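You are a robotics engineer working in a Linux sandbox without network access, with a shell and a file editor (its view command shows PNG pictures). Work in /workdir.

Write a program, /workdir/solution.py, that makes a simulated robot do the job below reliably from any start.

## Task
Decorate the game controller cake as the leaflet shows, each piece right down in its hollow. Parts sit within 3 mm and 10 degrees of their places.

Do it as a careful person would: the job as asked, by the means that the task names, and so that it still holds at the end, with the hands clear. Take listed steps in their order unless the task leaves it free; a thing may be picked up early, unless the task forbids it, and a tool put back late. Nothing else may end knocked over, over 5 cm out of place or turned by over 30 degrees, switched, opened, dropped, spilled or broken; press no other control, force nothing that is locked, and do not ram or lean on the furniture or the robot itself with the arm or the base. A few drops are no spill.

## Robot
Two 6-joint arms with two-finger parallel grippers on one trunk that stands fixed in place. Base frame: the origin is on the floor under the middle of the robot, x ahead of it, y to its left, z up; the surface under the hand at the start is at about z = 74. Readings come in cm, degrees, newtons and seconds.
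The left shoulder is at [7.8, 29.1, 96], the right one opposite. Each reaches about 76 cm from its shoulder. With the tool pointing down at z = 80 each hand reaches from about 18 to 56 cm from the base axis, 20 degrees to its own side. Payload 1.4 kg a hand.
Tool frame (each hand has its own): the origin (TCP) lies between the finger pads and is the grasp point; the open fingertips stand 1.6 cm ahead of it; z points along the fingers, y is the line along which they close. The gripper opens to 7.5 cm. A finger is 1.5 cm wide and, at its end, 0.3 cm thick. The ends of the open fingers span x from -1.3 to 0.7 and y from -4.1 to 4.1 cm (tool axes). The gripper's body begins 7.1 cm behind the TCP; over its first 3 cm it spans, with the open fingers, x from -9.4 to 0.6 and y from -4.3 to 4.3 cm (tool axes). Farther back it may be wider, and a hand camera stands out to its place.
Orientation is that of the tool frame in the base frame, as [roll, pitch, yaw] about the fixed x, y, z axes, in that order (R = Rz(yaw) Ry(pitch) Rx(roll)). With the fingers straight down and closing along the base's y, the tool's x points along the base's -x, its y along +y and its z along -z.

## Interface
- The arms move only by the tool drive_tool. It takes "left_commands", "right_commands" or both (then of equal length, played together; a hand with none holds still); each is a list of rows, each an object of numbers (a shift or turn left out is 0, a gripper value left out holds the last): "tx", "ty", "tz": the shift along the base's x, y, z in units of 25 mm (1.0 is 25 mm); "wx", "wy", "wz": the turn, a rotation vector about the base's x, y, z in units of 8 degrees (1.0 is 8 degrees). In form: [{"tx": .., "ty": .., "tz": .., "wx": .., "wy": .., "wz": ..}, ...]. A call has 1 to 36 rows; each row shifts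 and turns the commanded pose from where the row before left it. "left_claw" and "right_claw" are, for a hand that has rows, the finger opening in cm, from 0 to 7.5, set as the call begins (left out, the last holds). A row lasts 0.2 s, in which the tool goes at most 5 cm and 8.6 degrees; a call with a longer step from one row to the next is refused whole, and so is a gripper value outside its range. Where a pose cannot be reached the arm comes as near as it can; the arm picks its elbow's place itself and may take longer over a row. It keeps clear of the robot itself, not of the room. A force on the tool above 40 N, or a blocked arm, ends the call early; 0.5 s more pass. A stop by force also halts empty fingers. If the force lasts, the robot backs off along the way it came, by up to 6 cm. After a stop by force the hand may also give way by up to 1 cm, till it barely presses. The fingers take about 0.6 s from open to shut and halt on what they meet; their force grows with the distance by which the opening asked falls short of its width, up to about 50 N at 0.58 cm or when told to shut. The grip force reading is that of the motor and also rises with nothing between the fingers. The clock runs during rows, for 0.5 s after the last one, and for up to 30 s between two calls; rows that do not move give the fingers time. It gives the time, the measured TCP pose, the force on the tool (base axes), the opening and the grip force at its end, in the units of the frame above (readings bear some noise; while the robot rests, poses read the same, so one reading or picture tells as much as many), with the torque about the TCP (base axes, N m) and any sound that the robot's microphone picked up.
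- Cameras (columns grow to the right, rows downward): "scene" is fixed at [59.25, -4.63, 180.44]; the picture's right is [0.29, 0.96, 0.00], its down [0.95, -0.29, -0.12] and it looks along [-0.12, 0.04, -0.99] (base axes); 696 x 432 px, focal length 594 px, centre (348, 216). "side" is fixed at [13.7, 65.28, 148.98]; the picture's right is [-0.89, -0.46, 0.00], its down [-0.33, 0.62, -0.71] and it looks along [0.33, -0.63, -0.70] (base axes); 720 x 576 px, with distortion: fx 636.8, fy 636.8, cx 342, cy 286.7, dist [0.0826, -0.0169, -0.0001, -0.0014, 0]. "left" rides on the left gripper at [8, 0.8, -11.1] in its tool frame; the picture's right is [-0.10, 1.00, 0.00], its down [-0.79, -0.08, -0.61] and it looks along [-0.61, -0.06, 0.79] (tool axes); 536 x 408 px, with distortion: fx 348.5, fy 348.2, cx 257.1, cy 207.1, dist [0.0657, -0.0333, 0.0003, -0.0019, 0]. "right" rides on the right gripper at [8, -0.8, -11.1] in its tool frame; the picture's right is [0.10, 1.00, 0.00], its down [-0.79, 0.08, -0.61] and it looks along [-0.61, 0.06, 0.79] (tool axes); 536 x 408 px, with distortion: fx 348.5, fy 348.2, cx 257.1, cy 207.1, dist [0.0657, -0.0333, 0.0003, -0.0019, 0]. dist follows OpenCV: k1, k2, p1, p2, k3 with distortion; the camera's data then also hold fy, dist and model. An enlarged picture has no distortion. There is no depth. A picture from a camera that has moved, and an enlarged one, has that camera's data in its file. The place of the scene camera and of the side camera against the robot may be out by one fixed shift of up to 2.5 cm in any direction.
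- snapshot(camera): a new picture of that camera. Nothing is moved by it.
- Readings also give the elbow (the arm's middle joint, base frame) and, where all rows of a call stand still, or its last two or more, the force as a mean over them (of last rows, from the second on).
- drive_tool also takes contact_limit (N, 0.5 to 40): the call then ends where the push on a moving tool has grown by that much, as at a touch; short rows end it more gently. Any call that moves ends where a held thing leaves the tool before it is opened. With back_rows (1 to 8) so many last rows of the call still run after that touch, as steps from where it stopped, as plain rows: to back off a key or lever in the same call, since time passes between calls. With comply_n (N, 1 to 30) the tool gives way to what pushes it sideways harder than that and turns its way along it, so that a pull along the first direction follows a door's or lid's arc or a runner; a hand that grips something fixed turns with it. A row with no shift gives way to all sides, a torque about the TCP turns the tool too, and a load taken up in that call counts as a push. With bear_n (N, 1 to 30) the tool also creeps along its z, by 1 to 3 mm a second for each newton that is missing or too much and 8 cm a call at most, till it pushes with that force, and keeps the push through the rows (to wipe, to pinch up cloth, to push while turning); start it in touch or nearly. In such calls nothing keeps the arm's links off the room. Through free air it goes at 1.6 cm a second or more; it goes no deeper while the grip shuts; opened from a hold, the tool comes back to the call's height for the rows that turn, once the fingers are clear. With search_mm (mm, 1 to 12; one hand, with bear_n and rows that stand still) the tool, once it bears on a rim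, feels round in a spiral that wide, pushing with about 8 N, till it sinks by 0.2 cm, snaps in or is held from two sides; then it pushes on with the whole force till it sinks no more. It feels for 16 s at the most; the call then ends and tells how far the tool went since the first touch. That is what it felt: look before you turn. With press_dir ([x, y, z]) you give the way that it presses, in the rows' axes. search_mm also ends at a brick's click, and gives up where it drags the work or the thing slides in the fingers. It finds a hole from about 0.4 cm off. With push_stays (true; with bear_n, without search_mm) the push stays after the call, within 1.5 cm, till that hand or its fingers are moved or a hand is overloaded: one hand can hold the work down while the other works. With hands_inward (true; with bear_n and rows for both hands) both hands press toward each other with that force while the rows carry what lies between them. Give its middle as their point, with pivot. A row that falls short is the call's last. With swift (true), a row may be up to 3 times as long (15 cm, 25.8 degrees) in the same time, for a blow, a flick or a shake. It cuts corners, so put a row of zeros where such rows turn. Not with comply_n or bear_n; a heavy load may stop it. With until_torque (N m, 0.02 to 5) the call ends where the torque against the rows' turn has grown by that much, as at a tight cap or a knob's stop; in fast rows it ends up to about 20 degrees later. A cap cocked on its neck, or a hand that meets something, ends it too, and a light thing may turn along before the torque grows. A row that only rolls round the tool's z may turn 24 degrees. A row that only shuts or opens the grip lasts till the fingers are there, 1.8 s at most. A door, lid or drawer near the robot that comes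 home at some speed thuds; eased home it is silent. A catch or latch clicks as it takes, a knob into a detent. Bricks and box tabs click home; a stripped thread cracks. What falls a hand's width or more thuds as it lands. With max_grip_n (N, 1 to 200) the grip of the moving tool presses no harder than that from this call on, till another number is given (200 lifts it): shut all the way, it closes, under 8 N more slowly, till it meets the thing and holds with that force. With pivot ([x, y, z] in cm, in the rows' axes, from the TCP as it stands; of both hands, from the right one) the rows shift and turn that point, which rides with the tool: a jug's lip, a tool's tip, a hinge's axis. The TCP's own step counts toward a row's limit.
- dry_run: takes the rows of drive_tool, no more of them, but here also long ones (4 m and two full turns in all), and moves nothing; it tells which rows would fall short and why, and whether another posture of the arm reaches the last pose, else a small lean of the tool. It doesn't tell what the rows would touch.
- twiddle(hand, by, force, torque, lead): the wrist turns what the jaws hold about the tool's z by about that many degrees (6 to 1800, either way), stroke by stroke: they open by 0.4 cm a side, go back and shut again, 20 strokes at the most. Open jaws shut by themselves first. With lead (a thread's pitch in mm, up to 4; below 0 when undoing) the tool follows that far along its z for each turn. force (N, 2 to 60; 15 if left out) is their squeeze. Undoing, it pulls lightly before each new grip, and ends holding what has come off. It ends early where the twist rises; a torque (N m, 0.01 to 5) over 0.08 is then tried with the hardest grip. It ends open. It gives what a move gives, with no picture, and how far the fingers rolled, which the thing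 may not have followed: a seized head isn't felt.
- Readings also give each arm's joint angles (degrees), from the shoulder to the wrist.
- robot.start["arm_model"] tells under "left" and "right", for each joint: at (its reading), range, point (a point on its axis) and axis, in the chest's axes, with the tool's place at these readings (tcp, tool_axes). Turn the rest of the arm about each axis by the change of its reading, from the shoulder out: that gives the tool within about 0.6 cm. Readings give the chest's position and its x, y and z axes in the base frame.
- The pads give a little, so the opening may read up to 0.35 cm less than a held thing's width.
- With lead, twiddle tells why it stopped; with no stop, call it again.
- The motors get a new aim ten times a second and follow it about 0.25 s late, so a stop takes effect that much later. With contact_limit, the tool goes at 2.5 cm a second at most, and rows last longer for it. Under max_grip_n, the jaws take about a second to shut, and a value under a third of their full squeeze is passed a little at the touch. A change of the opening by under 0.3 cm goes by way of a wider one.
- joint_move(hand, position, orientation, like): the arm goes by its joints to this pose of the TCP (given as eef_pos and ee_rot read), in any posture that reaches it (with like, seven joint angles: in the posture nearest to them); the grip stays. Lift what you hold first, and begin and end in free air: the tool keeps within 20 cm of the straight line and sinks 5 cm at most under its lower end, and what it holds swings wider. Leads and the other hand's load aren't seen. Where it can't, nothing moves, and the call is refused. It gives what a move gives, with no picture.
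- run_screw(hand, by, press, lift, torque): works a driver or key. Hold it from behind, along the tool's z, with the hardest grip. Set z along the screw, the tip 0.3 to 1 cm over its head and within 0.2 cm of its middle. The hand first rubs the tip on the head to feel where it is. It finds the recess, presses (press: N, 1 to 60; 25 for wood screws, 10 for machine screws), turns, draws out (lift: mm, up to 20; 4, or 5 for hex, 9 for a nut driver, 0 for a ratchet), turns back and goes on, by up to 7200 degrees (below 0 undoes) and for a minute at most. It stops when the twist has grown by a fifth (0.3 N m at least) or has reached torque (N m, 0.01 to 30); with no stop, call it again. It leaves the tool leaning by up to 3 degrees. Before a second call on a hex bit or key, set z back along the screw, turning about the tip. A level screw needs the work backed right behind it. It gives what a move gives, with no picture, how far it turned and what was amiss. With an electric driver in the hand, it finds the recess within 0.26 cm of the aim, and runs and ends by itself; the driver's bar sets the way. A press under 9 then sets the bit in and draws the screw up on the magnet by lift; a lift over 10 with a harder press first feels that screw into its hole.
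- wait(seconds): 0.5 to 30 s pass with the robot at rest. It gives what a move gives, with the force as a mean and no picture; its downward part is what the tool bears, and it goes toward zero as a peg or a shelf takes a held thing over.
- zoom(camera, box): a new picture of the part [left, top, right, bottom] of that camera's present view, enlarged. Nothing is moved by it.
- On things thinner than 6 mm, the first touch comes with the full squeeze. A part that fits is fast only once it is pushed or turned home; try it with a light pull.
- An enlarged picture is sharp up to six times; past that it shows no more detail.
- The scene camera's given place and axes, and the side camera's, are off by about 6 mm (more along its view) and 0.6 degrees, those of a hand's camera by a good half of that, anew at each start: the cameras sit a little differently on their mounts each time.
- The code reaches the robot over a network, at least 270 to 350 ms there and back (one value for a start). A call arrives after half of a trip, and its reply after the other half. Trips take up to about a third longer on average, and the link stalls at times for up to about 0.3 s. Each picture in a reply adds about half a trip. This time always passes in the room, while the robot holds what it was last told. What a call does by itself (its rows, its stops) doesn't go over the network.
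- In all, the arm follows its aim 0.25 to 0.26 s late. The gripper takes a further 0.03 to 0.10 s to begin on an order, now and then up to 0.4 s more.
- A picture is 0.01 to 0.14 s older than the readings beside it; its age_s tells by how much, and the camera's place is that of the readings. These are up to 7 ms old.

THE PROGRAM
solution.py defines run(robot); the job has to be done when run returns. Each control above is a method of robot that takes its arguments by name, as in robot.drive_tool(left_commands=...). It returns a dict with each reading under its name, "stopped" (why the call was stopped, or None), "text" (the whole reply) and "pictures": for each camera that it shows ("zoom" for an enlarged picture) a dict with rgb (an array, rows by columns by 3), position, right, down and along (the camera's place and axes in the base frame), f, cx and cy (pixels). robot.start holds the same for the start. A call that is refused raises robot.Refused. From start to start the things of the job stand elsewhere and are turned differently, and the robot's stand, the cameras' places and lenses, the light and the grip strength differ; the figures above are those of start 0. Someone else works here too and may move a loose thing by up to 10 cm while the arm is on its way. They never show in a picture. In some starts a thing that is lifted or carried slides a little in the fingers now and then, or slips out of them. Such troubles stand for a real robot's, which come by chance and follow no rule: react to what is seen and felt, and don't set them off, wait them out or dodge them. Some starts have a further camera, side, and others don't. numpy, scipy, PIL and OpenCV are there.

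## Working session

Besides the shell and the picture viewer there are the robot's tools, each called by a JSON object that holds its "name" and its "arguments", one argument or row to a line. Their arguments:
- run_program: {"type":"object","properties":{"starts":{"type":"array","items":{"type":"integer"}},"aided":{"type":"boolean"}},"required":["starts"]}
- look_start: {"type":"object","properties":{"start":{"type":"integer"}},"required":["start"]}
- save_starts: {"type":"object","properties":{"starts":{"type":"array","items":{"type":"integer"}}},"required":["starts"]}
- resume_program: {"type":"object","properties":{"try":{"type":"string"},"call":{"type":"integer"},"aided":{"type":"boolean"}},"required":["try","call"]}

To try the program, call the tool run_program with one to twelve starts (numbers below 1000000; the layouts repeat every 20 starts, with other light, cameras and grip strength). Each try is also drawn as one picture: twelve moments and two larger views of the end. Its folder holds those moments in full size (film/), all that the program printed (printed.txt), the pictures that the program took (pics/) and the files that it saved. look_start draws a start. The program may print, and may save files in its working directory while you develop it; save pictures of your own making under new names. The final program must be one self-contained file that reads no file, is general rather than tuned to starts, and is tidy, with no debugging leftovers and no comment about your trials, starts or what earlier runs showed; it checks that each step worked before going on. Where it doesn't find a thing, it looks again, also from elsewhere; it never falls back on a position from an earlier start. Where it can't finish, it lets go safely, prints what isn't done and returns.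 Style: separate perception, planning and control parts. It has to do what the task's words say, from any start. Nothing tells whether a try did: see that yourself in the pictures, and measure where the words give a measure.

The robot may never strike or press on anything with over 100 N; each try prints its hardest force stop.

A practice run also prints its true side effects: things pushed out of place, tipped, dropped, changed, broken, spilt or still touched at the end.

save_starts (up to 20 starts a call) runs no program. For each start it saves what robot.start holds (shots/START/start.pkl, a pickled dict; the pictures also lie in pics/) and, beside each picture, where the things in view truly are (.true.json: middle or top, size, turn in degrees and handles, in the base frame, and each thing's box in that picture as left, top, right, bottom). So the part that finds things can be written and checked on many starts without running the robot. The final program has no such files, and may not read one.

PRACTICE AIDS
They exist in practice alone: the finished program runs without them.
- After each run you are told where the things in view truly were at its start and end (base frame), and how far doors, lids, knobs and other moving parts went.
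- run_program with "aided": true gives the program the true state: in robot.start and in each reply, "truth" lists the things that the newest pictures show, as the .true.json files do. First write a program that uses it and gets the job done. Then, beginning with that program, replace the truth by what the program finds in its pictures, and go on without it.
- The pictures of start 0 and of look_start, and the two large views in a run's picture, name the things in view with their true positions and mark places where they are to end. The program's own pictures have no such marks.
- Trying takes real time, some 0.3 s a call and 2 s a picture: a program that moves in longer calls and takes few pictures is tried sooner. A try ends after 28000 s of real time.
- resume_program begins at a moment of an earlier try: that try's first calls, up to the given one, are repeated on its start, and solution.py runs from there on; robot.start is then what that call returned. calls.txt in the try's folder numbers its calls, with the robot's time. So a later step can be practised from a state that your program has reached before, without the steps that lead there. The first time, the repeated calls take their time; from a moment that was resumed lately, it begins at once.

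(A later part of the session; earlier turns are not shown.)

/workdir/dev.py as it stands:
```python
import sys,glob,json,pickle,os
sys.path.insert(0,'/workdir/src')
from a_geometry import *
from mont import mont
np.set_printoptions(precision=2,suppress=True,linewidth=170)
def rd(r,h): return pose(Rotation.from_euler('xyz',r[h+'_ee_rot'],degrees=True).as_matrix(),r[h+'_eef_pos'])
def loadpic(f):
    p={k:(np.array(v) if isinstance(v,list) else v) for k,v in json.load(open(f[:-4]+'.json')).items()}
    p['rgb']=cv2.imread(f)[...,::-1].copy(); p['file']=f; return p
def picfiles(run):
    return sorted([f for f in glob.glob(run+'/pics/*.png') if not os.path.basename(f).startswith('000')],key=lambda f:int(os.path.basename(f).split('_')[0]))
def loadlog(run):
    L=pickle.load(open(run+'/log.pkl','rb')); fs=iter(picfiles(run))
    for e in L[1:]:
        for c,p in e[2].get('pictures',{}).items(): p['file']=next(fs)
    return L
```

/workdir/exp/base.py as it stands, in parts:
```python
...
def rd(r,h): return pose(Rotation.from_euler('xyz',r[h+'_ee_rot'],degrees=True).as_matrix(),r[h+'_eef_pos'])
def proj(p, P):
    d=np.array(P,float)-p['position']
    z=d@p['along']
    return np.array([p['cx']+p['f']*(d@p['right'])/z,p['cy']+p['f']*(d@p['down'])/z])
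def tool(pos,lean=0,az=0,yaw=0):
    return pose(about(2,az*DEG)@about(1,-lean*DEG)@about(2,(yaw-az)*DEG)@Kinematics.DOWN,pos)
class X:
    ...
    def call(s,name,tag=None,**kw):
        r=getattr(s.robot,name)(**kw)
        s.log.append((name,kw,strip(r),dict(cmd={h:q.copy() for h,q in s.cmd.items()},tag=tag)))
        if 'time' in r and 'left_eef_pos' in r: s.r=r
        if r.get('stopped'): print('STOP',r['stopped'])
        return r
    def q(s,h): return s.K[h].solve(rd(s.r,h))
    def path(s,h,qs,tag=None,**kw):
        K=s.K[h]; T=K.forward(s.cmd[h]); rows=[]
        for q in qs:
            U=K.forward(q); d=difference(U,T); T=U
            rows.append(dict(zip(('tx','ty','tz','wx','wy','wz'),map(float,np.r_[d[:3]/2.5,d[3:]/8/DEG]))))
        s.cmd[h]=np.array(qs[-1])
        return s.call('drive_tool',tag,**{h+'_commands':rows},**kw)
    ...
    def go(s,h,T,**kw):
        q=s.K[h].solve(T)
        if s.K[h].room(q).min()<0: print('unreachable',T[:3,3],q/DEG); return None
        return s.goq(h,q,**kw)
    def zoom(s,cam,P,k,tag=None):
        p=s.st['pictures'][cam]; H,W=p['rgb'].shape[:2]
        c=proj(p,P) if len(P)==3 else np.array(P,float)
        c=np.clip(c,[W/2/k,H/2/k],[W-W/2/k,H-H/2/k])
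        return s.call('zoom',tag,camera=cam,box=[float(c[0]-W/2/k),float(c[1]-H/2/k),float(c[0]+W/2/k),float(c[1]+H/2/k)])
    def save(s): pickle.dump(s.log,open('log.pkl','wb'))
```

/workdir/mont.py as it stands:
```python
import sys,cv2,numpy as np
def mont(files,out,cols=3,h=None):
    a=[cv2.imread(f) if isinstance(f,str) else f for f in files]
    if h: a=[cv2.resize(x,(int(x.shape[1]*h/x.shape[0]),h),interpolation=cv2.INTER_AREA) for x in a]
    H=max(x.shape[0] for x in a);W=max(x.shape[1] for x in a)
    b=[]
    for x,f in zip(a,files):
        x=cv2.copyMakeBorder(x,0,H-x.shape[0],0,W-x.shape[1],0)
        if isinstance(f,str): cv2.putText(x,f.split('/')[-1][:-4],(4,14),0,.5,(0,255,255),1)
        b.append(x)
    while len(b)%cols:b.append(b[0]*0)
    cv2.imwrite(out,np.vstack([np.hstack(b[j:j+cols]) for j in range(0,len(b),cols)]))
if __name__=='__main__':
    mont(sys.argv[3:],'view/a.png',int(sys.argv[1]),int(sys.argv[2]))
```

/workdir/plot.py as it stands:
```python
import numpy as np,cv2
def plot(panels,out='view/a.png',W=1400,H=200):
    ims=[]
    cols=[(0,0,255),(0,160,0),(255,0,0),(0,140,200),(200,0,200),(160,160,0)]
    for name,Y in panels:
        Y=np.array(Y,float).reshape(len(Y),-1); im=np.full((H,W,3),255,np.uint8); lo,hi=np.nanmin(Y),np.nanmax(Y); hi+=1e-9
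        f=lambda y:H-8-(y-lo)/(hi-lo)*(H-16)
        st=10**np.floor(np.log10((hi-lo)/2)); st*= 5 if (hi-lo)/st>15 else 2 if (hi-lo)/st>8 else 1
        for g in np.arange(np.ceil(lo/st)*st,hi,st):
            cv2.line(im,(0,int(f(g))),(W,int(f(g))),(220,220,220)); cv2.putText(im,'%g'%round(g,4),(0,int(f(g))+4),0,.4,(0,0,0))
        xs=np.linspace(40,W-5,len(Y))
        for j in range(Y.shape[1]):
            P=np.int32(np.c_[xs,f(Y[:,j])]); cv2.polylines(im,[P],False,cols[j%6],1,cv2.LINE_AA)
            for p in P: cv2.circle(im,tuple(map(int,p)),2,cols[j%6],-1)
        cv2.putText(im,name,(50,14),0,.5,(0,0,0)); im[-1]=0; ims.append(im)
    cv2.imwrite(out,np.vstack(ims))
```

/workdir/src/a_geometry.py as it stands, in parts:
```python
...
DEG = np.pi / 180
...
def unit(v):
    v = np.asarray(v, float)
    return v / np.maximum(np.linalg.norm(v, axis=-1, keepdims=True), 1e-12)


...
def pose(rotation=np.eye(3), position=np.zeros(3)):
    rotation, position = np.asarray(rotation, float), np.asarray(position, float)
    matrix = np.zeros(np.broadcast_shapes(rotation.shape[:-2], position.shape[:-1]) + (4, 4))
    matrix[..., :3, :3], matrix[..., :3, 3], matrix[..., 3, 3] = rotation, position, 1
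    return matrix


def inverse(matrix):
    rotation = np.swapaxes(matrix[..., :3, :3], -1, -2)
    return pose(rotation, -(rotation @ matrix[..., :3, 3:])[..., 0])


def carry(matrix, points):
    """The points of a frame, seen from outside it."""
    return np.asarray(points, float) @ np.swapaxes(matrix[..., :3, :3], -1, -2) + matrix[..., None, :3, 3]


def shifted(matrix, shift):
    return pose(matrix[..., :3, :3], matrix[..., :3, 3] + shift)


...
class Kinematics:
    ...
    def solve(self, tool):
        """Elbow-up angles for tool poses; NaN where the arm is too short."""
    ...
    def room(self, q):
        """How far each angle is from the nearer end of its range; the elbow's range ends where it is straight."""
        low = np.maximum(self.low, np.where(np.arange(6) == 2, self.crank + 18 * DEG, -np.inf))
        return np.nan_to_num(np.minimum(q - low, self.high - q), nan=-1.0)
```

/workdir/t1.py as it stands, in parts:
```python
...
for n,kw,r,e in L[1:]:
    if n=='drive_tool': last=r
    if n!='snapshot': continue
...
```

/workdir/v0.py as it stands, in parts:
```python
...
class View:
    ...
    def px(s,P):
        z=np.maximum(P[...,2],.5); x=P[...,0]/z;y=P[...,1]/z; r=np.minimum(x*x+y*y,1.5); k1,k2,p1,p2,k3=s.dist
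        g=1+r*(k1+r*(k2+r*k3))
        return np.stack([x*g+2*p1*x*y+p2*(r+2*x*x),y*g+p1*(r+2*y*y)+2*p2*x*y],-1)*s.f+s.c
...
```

View /workdir/view/a.png

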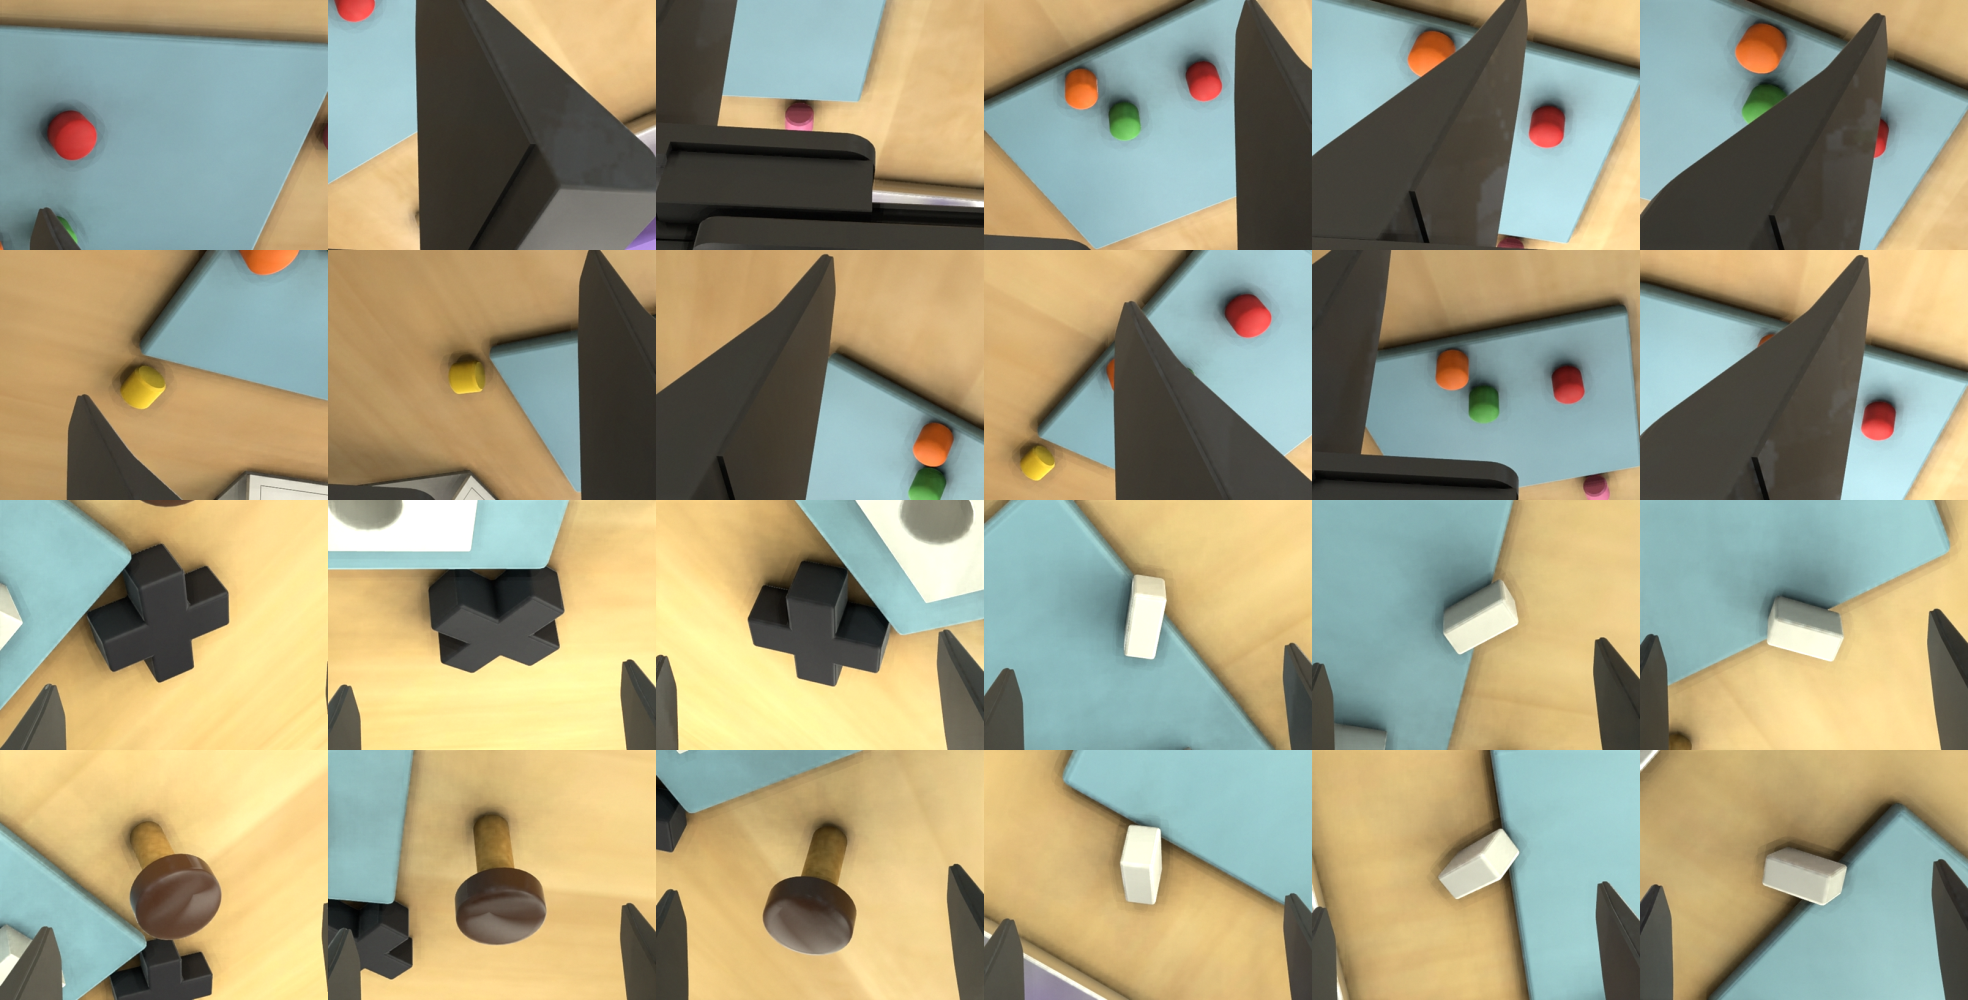

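View /workdir/view/b.png

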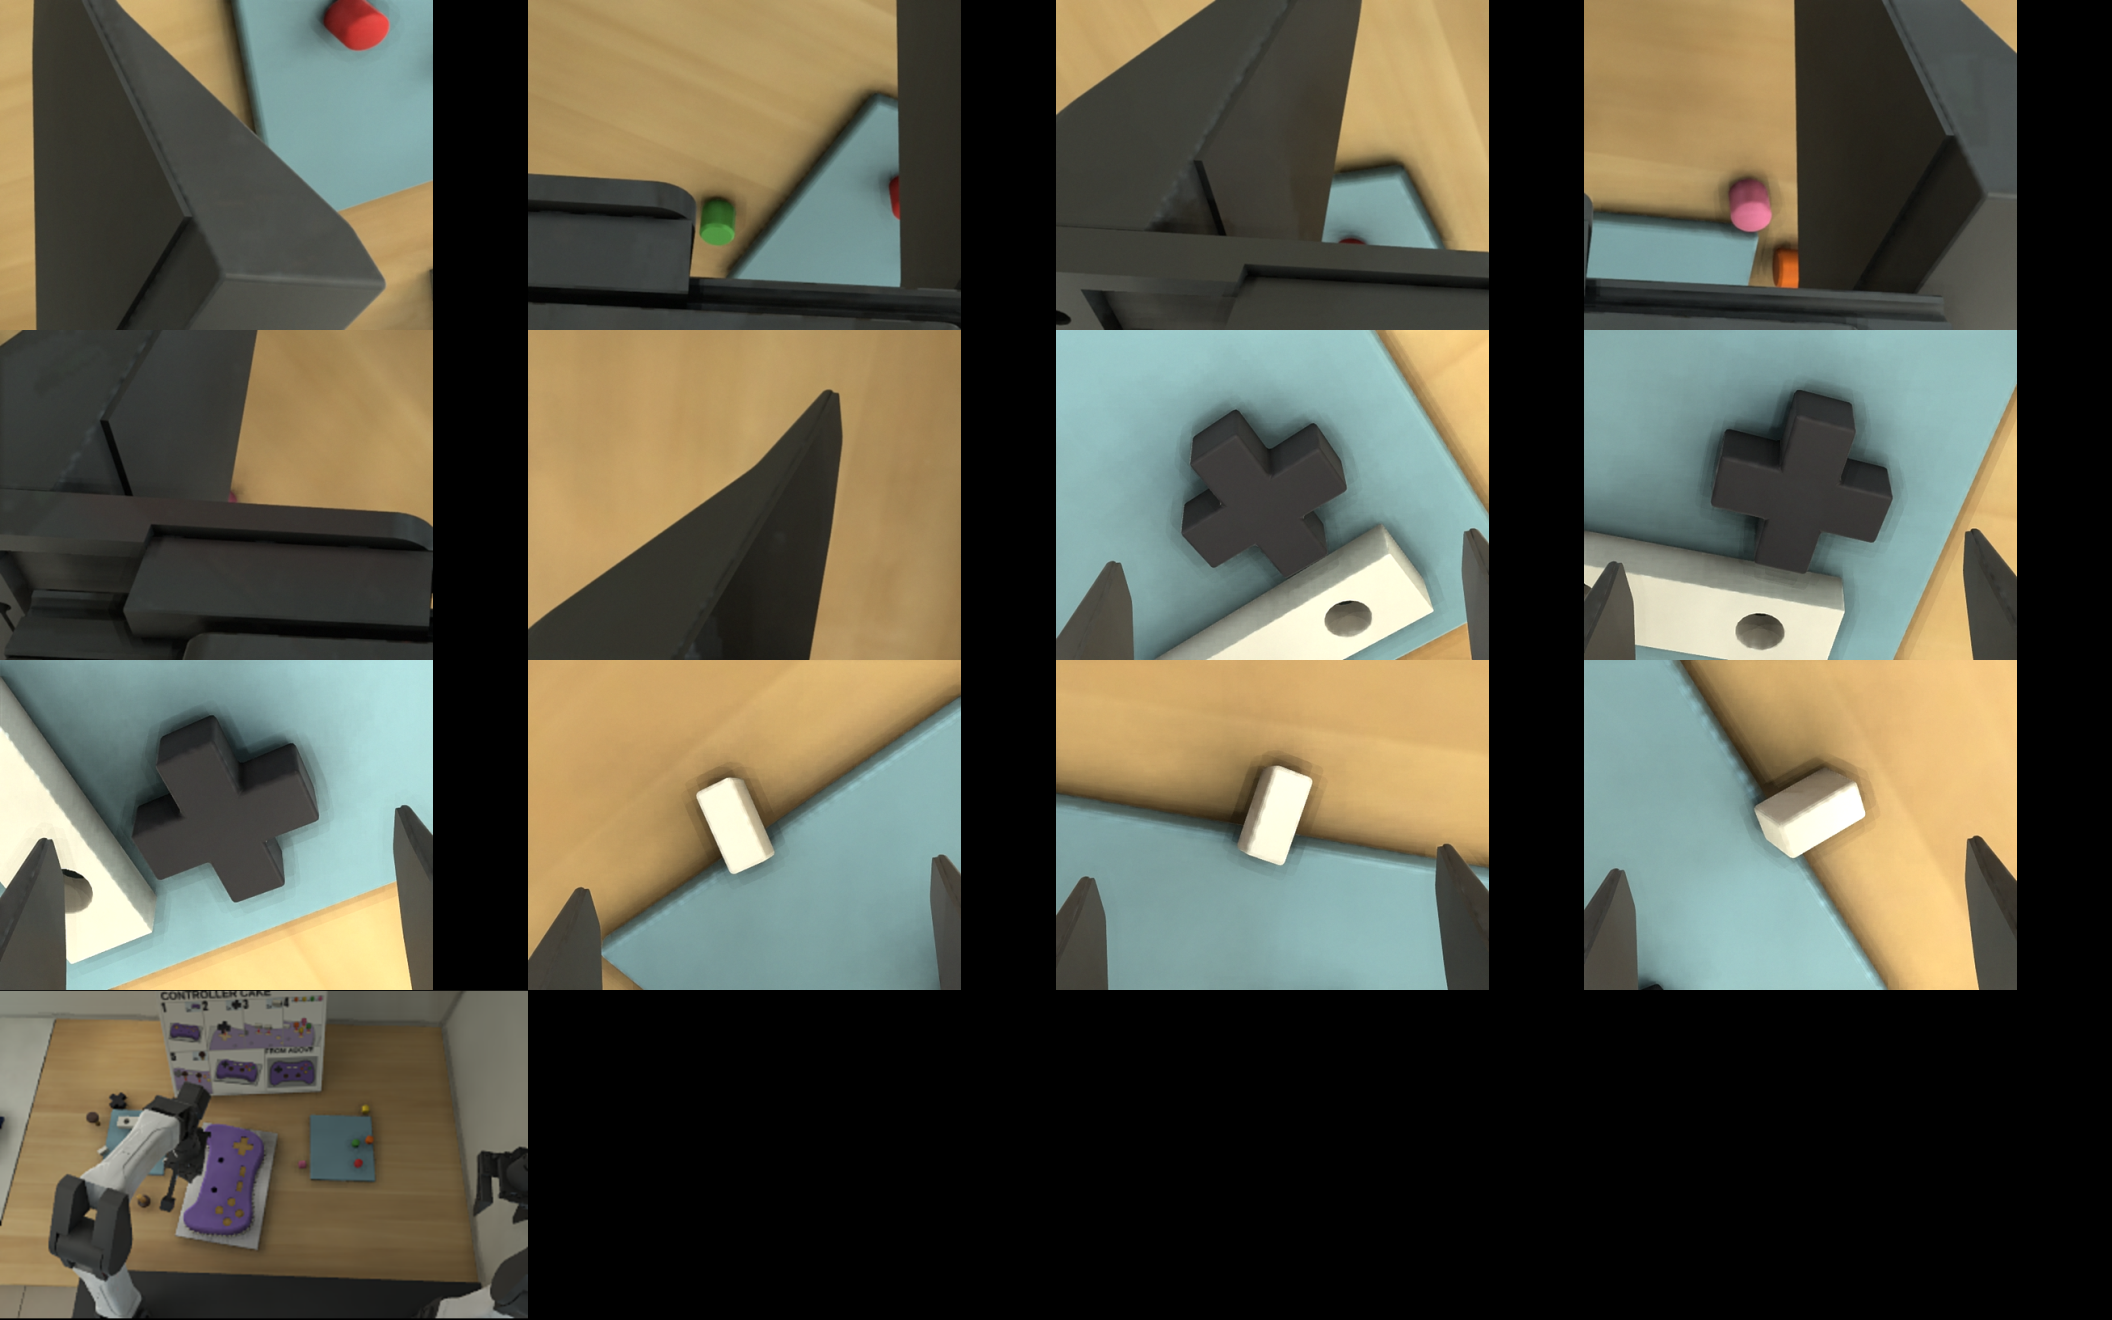

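```bash
cd /workdir; python3 - <<'EOF'
s=open('exp/base.py').read()
s=s.replace("if r.get('stopped'): print('STOP',r['stopped'])","if r.get('stopped'):\n            print('STOP',r['text'][:300])\n            for h in s.K:\n                if h+'_commands' in kw: s.cmd[h]=s.q(h)")
open('exp/base.py','w').write(s)
EOF
cat > exp/e5.py <<'EOF'

def run(robot):
    x=X(robot); rng=np.random.default_rng(1)
    things=x.st['truth']
    first=abs([t for t in things if 'cake' in t['name']][0]['centre'][0]-40.4)<.2
    if first:
        h='left'; K=x.K[h]
        x.go(h,tool([45,25,100],40,0,0))
        for name,cam in (('y','scene'),('x','scene')):
            sp=x.st['pictures'][cam]; best=None
            for k in range(3000):
                P=rng.uniform([40,0,92],[62,30,105]); ray=unit(P-sp['position']); a=rng.normal(size=3)
                z=unit(a-ray*(ray@a))
                if name=='y': y=ray*rng.choice([-1,1]); R=np.c_[np.cross(y,z),y,z]
                else: R=np.c_[ray,np.cross(z,ray),z]
                m=K.room(K.solve(pose(R,P))).min()
                if best is None or m>best[0]: best=(m,pose(R,P))
            print(best)
            for w in (7.5,0):
                x.go(h,best[1],hold=4,left_claw=w)
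                T=rd(x.r,h)
                x.zoom(cam,carry(T,[[-1,0,-2]])[0],6,'finger'+name); x.zoom(cam,carry(T,[[-1,0,-11]])[0],2.0,'hand'+name)
        x.go(h,tool([25,45,97],yaw=30),left_claw=7.5)
        for h,sg in (('right',-1),):
            x.go(h,tool([36,sg*20,90],0,0,0))
            for w in (0,1.2,2,3.2,5,7.5):
                x.path(h,[x.cmd[h]]*4,**{h+'_claw':w}); x.call('snapshot','open',camera=h); x.zoom(h,[257,175],2.2 if w>3.5 else 4,'open')
    for t in things:
        if not any(k in t['name'] for k in ('button',)) or 'board' in t['name']: continue
        if not first and t['tilt']==0 and 'pink' not in t['name']: continue
        P=np.array(t['centre']); h,sg=('left',1) if P[1]>0 else ('right',-1); K=x.K[h]
        az=np.degrees(np.arctan2(P[1]-sg*30,P[0]-6))
        for dy in (-50,0,50):
            for lean in (10,20,30,40):
                T=tool(P+[0,0,0],lean,az,az+dy); T=shifted(T,-carry(pose(T[:3,:3]),[[-1.5,0,4.]])[0]+[0,0,1.5])
                if K.room(K.solve(T)).min()>8*DEG: break
            else: continue
            if dy==-50: x.go(h,shifted(T,[-2,0,9]))
            x.go(h,T,hold=1)
            r=x.call('snapshot',t['name'],camera=h)
            x.zoom(h,proj(r['pictures'][h],P),3.5,t['name'])
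        x.go(h,shifted(T,[-3,0,10]))
    x.save()
EOF
cat src/a_geometry.py exp/base.py exp/e5.py > solution.py
```

```text
(no output)
```

{"name": "run_program", "arguments": {
  "starts": [9,19],
  "aided": true
}}

```text
start 9: the program ran to its end; ended at 135 s after 88 calls; force stops 0; side effects: none; picture: runs/008_start9/film.png
truly, at the start (base frame, cm): controller cake middle [40.4, 13.5, 77.0], turned 172.0 degrees; pink sugar button middle [46.0, -5.7, 75.0], turned 5.0 degrees; green sugar button middle [52.2, -20.1, 75.9], turned -171.0 degrees; yellow sugar button middle [63.1, -23.5, 75.0], turned 86.0 degrees; orange sugar button middle [53.3, -23.8, 75.9], turned -111.0 degrees; sugar cross middle [63.7, 46.7, 74.9], turned -35.0 degrees; sugar bar middle [47.9, 47.7, 75.9], turned -47.0 degrees; chocolate thumb stick middle [56.7, 51.4, 76.4], turned -128.0 degrees; sugar bar middle [46.0, 29.9, 75.4], turned -56.0 degrees; chocolate thumb stick middle [34.7, 35.1, 76.4], turned -145.0 degrees; red sugar button middle [46.5, -20.5, 75.9], turned 90.0 degrees; stick board middle [51.5, 39.5, 75.4], turned -90.0 degrees; button board middle [51.5, -16.5, 74.5], turned -90.0 degrees
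truly, at the end (base frame, cm): controller cake middle [40.4, 13.5, 77.0], turned 172.0 degrees; pink sugar button middle [46.0, -5.7, 75.0], turned 5.0 degrees; green sugar button middle [57.0, -14.9, 75.9], turned -174.0 degrees; yellow sugar button middle [63.1, -23.5, 75.0], turned 86.0 degrees; orange sugar button middle [53.3, -23.8, 75.9], turned -111.0 degrees; sugar cross middle [63.7, 46.7, 74.9], turned -35.0 degrees; sugar bar middle [47.9, 47.7, 75.9], turned -47.0 degrees; chocolate thumb stick middle [56.7, 51.4, 76.4], turned -128.0 degrees; sugar bar middle [46.0, 29.9, 75.4], turned -56.0 degrees; chocolate thumb stick middle [34.7, 35.1, 76.4], turned -145.0 degrees; red sugar button middle [46.5, -20.5, 75.9], turned 90.0 degrees; button board middle [51.5, -16.5, 74.5], turned -90.0 degrees; stick board middle [51.5, 39.5, 75.4], turned -90.0 degrees
(np.float64(0.42039779551352074), array([[ -0.73,   0.56,   0.4 ,  61.  ],
       [ -0.4 ,   0.12,  -0.91,  12.04],
       [ -0.55,  -0.82,   0.14, 102.71],
       [  0.  ,   0.  ,   0.  ,   1.  ]]))
(np.float64(0.4910592152292681), array([[  0.4 ,   0.83,   0.4 ,  41.21],
       [  0.1 ,   0.39,  -0.92,   9.56],
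       [ -0.91,   0.4 ,   0.07, 104.38],
       [  0.  ,   0.  ,   0.  ,   1.  ]]))

start 19: the program ran to its end; ended at 48 s after 33 calls; force stops 0; side effects: none; picture: runs/008_start19/film.png
truly, at the start (base frame, cm): controller cake middle [51.5, 11.5, 77.0], turned -90.0 degrees; pink sugar button middle [40.0, -10.7, 75.0], turned 13.0 degrees; green sugar button middle [56.1, -28.7, 74.9], turned 105.0 degrees; yellow sugar button middle [51.9, -15.7, 75.9], turned -161.0 degrees; orange sugar button middle [44.0, -7.4, 75.0], turned -175.0 degrees; sugar cross middle [51.9, 42.3, 75.9], turned 175.0 degrees; sugar bar middle [64.8, 41.4, 74.9], turned 11.0 degrees; chocolate thumb stick middle [35.8, 21.8, 76.4], turned 18.0 degrees; sugar bar middle [41.1, 38.3, 75.4], turned 167.0 degrees; chocolate thumb stick middle [43.3, 51.6, 76.4], turned -125.0 degrees; red sugar button middle [47.5, -21.8, 75.9], turned 94.0 degrees; stick board middle [51.9, 39.1, 75.4], turned -92.0 degrees; button board middle [52.2, -17.4, 74.5], turned -86.0 degrees
truly, at the end (base frame, cm): controller cake middle [51.5, 11.5, 77.0], turned -90.0 degrees; pink sugar button middle [40.0, -10.7, 75.0], turned 13.0 degrees; green sugar button middle [56.1, -28.7, 74.9], turned 105.0 degrees; yellow sugar button middle [51.9, -15.7, 75.9], turned -161.0 degrees; orange sugar button middle [44.0, -7.4, 75.0], turned -175.0 degrees; sugar cross middle [51.9, 42.3, 75.9], turned 175.0 degrees; sugar bar middle [64.8, 41.4, 74.9], turned 11.0 degrees; chocolate thumb stick middle [35.8, 21.8, 76.4], turned 18.0 degrees; sugar bar middle [41.1, 38.3, 75.4], turned 167.0 degrees; chocolate thumb stick middle [43.3, 51.6, 76.4], turned -125.0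 degrees; red sugar button middle [47.5, -21.8, 75.9], turned 94.0 degrees; button board middle [52.2, -17.4, 74.5], turned -86.0 degrees; stick board middle [51.9, 39.1, 75.4], turned -92.0 degrees; cake leaflet middle [78.4, 6.6, 87.3], turned -82.0 degrees
```

```bash
cd /workdir; python3 - <<'EOF'
from dev import *
L=loadlog('runs/008_start9')
fs=[(e[3]['tag'],e[2]['pictures']['zoom']['file']) for e in L[1:] if e[0]=='zoom']
L2=loadlog('runs/008_start19')
f2=[(e[3]['tag'],e[2]['pictures']['zoom']['file']) for e in L2[1:] if e[0]=='zoom']
g=lambda f,k=1.4:np.uint8(np.clip(cv2.imread(f)*k,0,255))
mont([g(fs[i][1],2) for i in (0,1,2,3,4,5)],'view/a.png',2)
mont([g(f)[:,64:472] for t,f in fs[14:23]+f2],'view/b.png',6,270)
EOF
```

```text
(no output)
```

View /workdir/view/a.png

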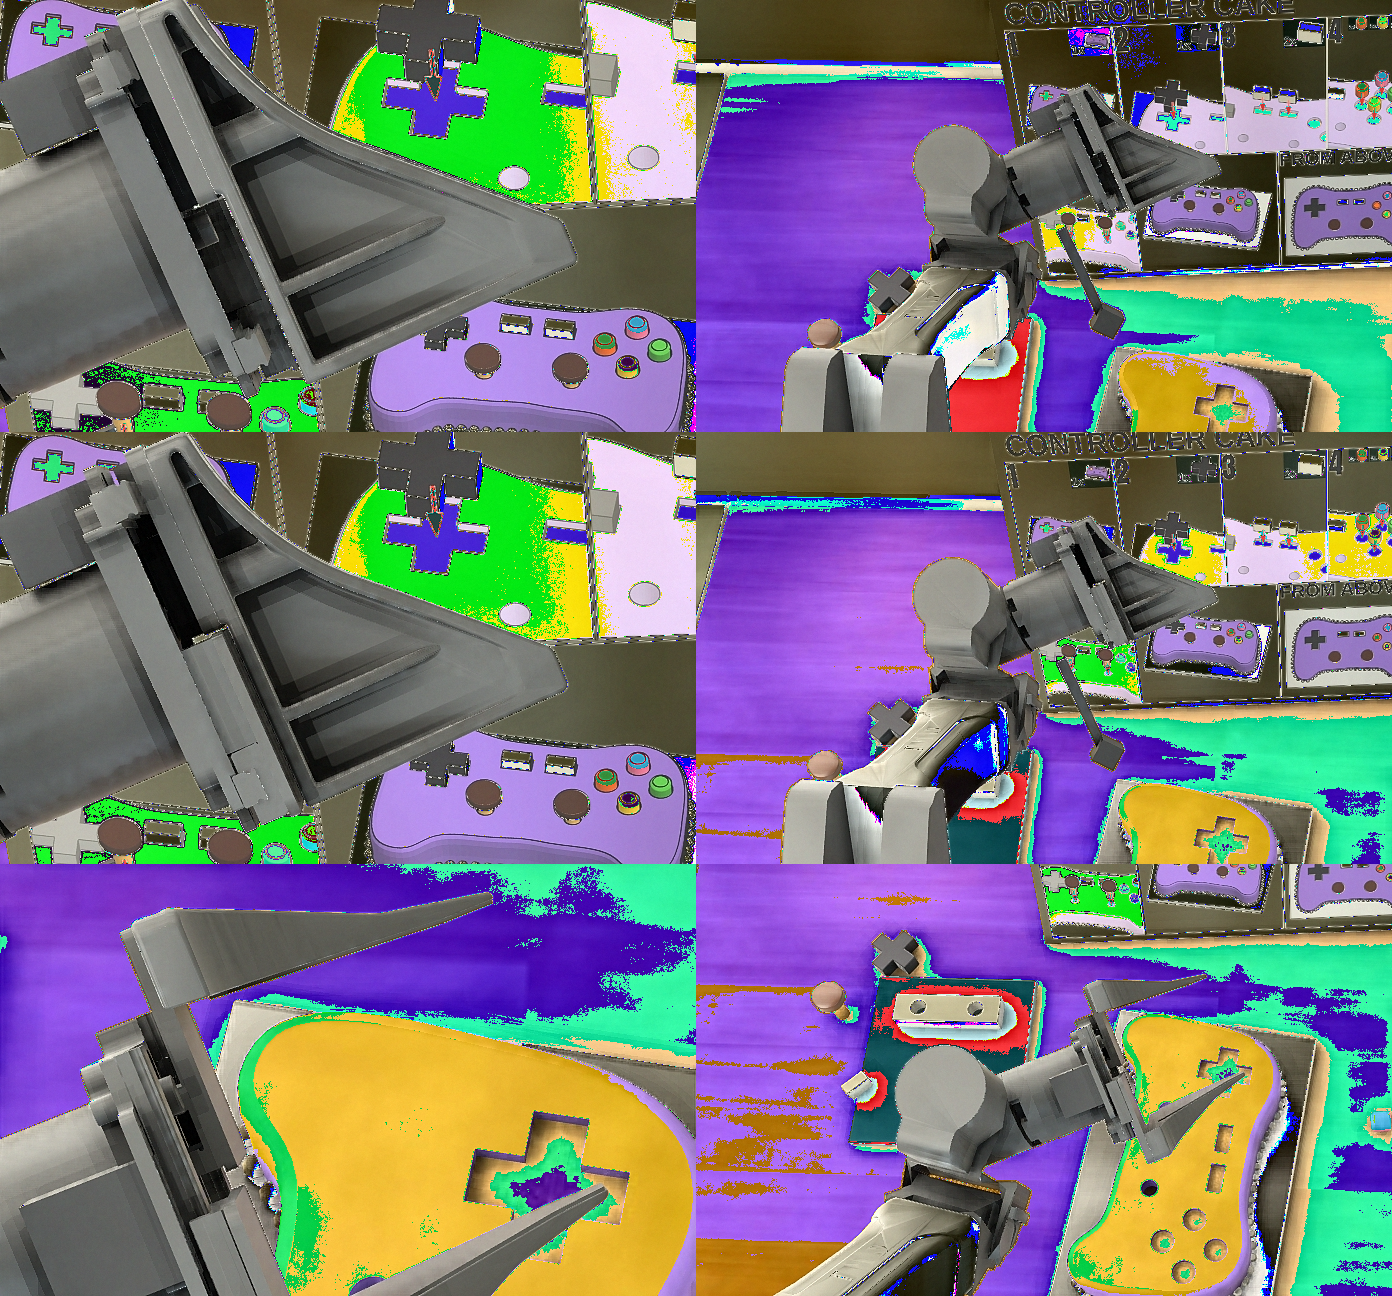

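View /workdir/view/b.png

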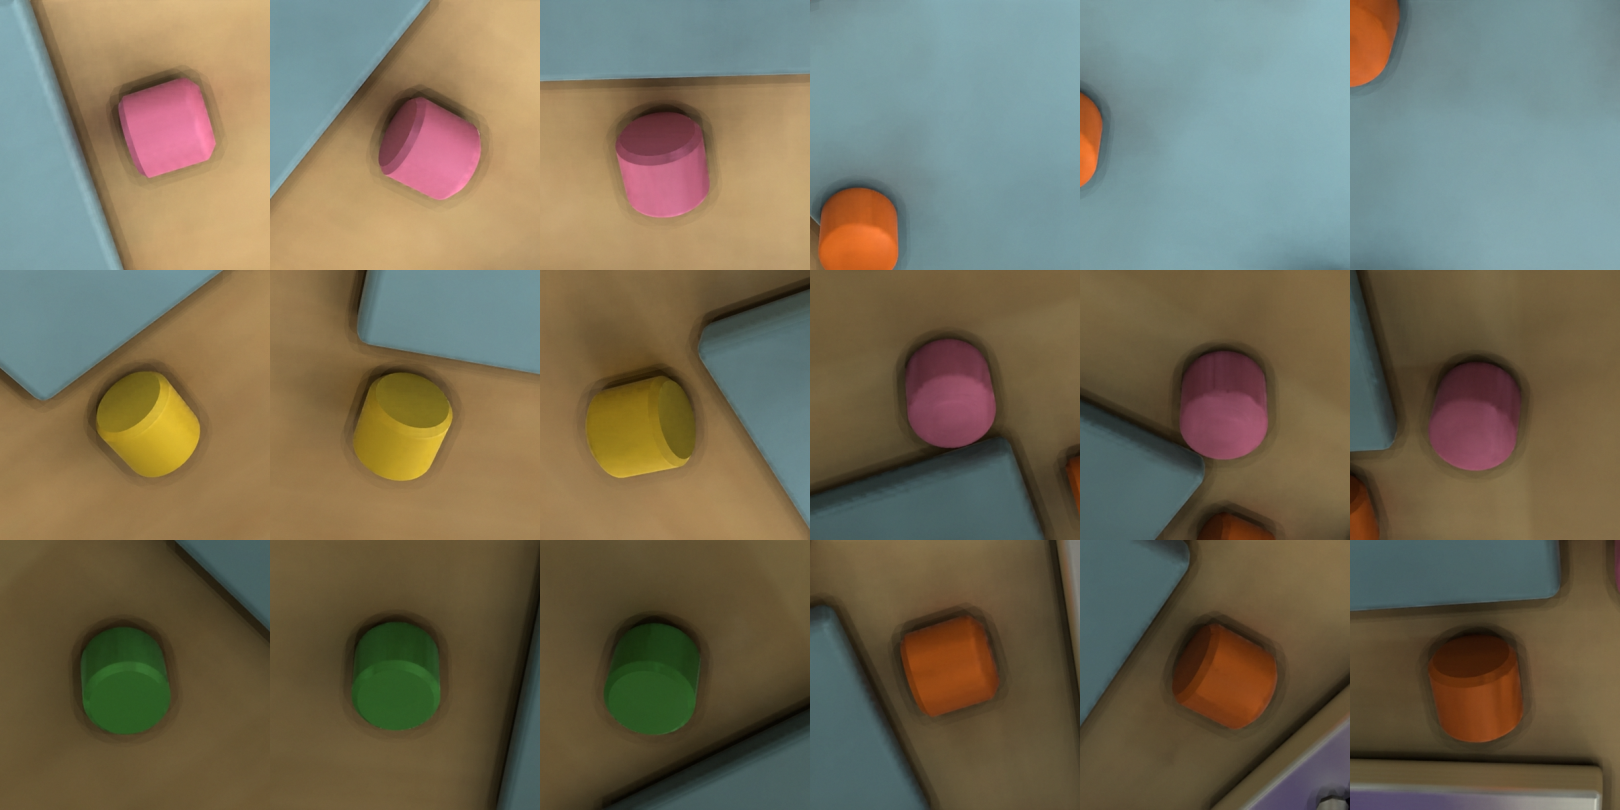

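```bash
cd /workdir; cat > t3.py <<'EOF'
from v0 import *
L=loadlog('runs/008_start9'); ims=[]
def rect(v,T,ax,off,xr,yr,s):
    gz,ga=np.meshgrid(np.arange(*xr,1/s),np.arange(*yr,1/s))
    P=np.zeros(gz.shape+(3,)); P[...,2]=gz; P[...,ax]=ga; P[...,1-ax]=off
    uv=v.px(carry(inverse(v.pose)@T,P)).astype(np.float32)
    im=cv2.remap(v.rgb[...,::-1],uv[...,0],uv[...,1],cv2.INTER_LINEAR); im=np.uint8(255*(im/255.)**.6)
    st=1 if s>30 else 2
    for z in range(int(xr[0]),int(xr[1])+1,st):
        X=int((z-xr[0])*s); cv2.line(im,(X,0),(X,2000),(0,160,0),1); cv2.putText(im,str(z),(X+2,12),0,.4,(0,255,255))
    for a in range(int(yr[0]),int(yr[1])+1,st):
        Y=int((a-yr[0])*s); cv2.line(im,(0,Y),(2000,Y),(0,160,0),1); cv2.putText(im,str(a),(2,Y-2),0,.4,(0,255,255))
    return im
k=0
for n,kw,r,e in L[1:]:
    if n=='drive_tool': last=r
    if n=='zoom' and k<8:
        v=View(loadpic(r['pictures']['zoom']['file'])); T=rd(last,'left')
        if k==2: ims.append(rect(v,T,0,0,(-10,3),(-11,2),50))
        if k==3: ims.append(rect(v,T,0,0,(-25,3),(-14,14),23))
        if k==4: ims.append(rect(v,T,1,0,(-10,3),(-7,6),50))
        if k==5: ims.append(rect(v,T,1,-3,(-25,3),(-14,14),23))
        k+=1
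mont(ims,'view/a.png',2)
EOF
python3 t3.py
```

```text
(no output)
```

View /workdir/view/a.png

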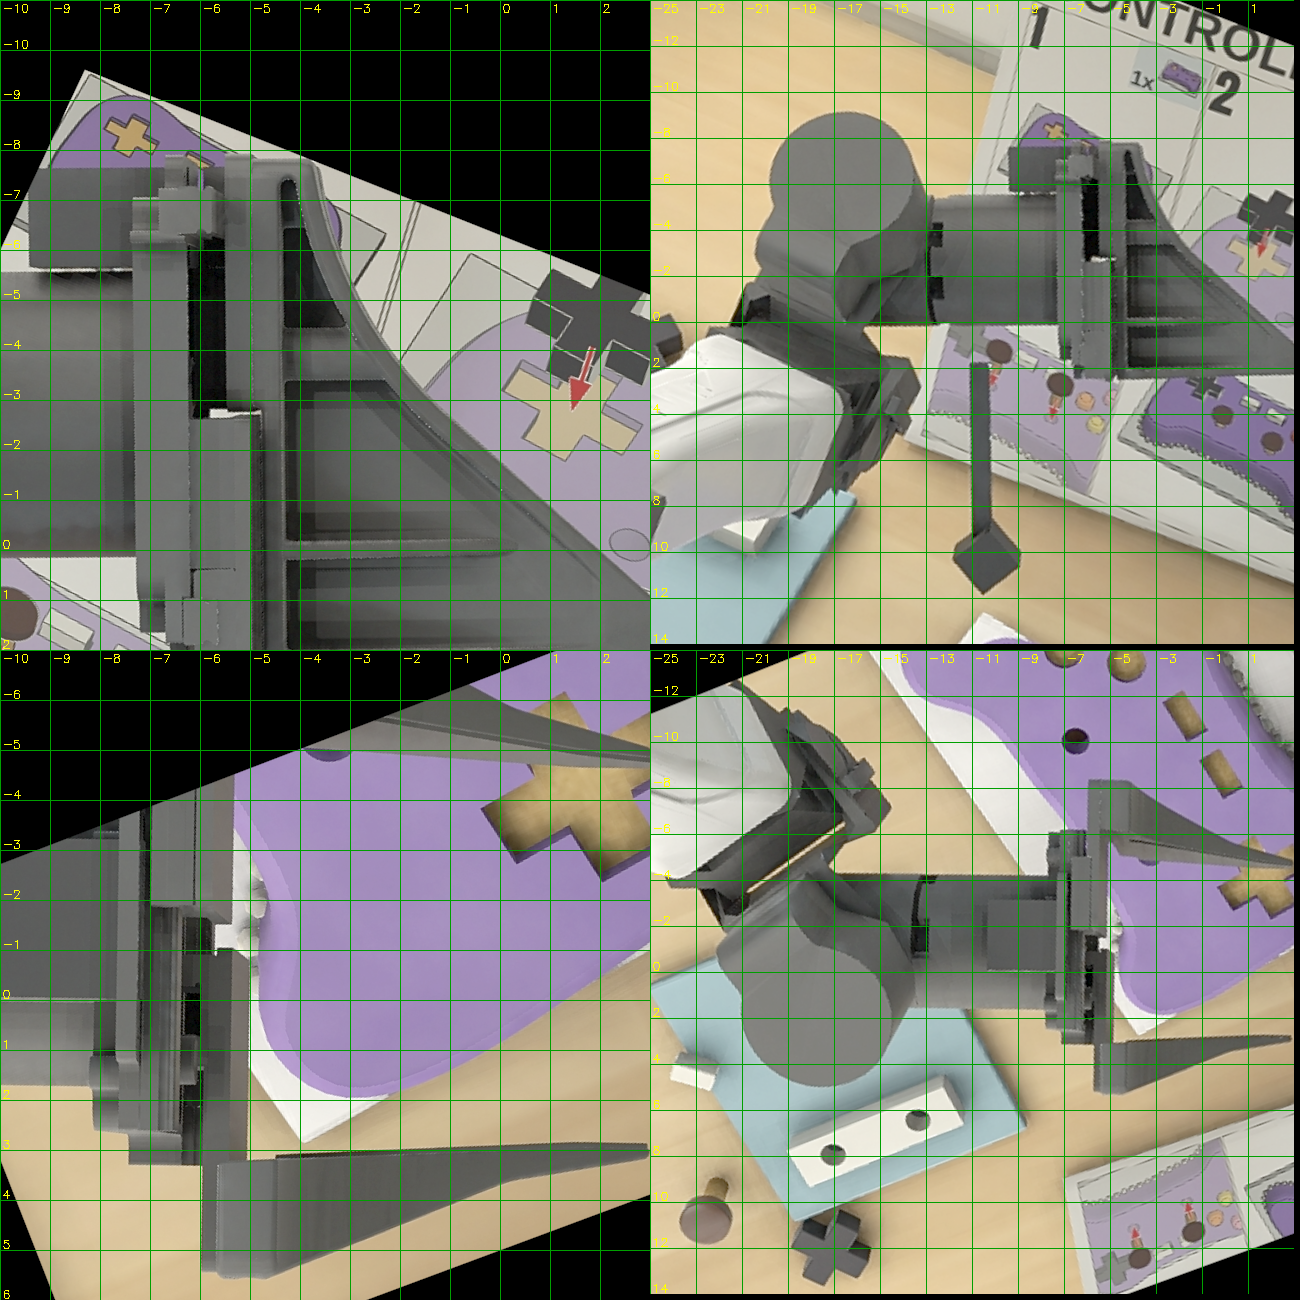

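```bash
cd /workdir
cat > exp/e6.py <<'EOF'

def run(robot):
    x=X(robot); things=x.st['truth']
    for t in things:
        if not any(k in t['name'] for k in ('sugar','stick')) or 'board' in t['name']: continue
        P=np.array(t['centre'])
        if not (P[0]<42 or (t['tilt']==90 and 'bar' in t['name']) or 'cross' in t['name']): continue
        h,sg=('left',1) if P[1]>0 else ('right',-1); K=x.K[h]
        az=np.degrees(np.arctan2(P[1]-sg*30,P[0]-6)); k=6 if t['size'][0]<3 else 3.3
        for j,(dy,lean) in enumerate(((0,44),(-40,30),(45,30),(0,5))):
            T=tool(P,lean,az+dy,az+dy); T=shifted(T,-carry(pose(T[:3,:3]),[[-1,0,4.5]])[0]+[0,0,1.5 if lean<40 else 1.])
            if K.room(K.solve(T)).min()<3*DEG: continue
            if j==0: x.go(h,shifted(T,[-2,0,12]))
            x.go(h,T,hold=1)
            r=x.call('snapshot',t['name'],camera=h)
            c=proj(r['pictures'][h],P)+[0,-15]
            x.zoom(h,c,k*.7,t['name'])
        x.go(h,shifted(T,[-3,0,12]))
    x.save()
EOF
cat src/a_geometry.py exp/base.py exp/e6.py > solution.py
```

```text
(no output)
```

{"name": "run_program", "arguments": {
  "starts": [6],
  "aided": true
}}

```text
start 6: the program ran to its end; ended at 128 s after 84 calls; force stops 0; side effects: none; picture: runs/009_start6/film.png
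truly, at the start (base frame, cm): controller cake middle [52.5, -4.6, 77.0], turned -87.0 degrees; pink sugar button middle [40.3, -32.2, 75.0], turned 27.0 degrees; green sugar button middle [36.0, -18.4, 75.0], turned -110.0 degrees; yellow sugar button middle [50.3, -25.6, 75.9], turned 63.0 degrees; orange sugar button middle [63.3, -25.3, 75.0], turned 10.0 degrees; sugar cross middle [54.6, 36.5, 74.9], turned 24.0 degrees; sugar bar middle [40.4, 25.7, 74.6], turned -16.0 degrees; chocolate thumb stick middle [45.9, 35.0, 76.4], turned -41.0 degrees; sugar bar middle [38.8, -5.3, 74.9], turned -110.0 degrees; chocolate thumb stick middle [35.9, 8.1, 76.4], turned 103.0 degrees; red sugar button middle [46.5, -35.5, 75.9], turned 90.0 degrees; button board middle [51.5, -31.5, 74.5], turned -90.0 degrees; stick board middle [51.5, 24.5, 75.4], turned -90.0 degrees
truly, at the end (base frame, cm): controller cake middle [52.5, -4.6, 77.0], turned -87.0 degrees; pink sugar button middle [40.3, -32.2, 75.0], turned 27.0 degrees; green sugar button middle [36.0, -18.4, 75.0], turned -110.0 degrees; yellow sugar button middle [50.3, -25.6, 75.9], turned 63.0 degrees; orange sugar button middle [63.3, -25.3, 75.0], turned 10.0 degrees; sugar cross middle [54.6, 36.5, 74.9], turned 24.0 degrees; sugar bar middle [40.4, 25.7, 74.6], turned -16.0 degrees; chocolate thumb stick middle [45.9, 35.0, 76.4], turned -41.0 degrees; sugar bar middle [38.8, -5.3, 74.9], turned -110.0 degrees; chocolate thumb stick middle [35.9, 8.1, 76.4], turned 103.0 degrees; stick board middle [51.5, 24.5, 75.4], turned -90.0 degrees; button board middle [51.5, -31.5, 74.5], turned -90.0 degrees; red sugar button middle [46.5, -35.5, 75.9], turned 90.0 degrees; cake leaflet middle [78.9, -11.4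, 87.3], turned -85.0 degrees
```

```bash
cd /workdir; python3 - <<'EOF'
from dev import *
L=loadlog('runs/009_start6')
fs=[(e[3]['tag'],e[2]['pictures']['zoom']['file']) for e in L[1:] if e[0]=='zoom']
print([(t,f[-12:]) for t,f in fs])
g=lambda f:np.uint8(255*(cv2.imread(f)/255.)**.7)
mont([g(f) for t,f in fs],'view/a.png',6,250)
EOF
```

```text
[('pink sugar button', '005_zoom.png'), ('pink sugar button', '008_zoom.png'), ('pink sugar button', '012_zoom.png'), ('pink sugar button', '015_zoom.png'), ('green sugar button', '022_zoom.png'), ('green sugar button', '025_zoom.png'), ('green sugar button', '029_zoom.png'), ('green sugar button', '032_zoom.png'), ('sugar cross', '039_zoom.png'), ('sugar cross', '042_zoom.png'), ('sugar cross', '046_zoom.png'), ('sugar cross', '049_zoom.png'), ('sugar bar', '056_zoom.png'), ('sugar bar', '059_zoom.png'), ('sugar bar', '063_zoom.png'), ('sugar bar', '066_zoom.png'), ('sugar bar', '073_zoom.png'), ('sugar bar', '076_zoom.png'), ('sugar bar', '080_zoom.png'), ('sugar bar', '083_zoom.png'), ('chocolate thumb stick', '089_zoom.png'), ('chocolate thumb stick', '093_zoom.png'), ('chocolate thumb stick', '097_zoom.png'), ('chocolate thumb stick', '100_zoom.png')]
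```

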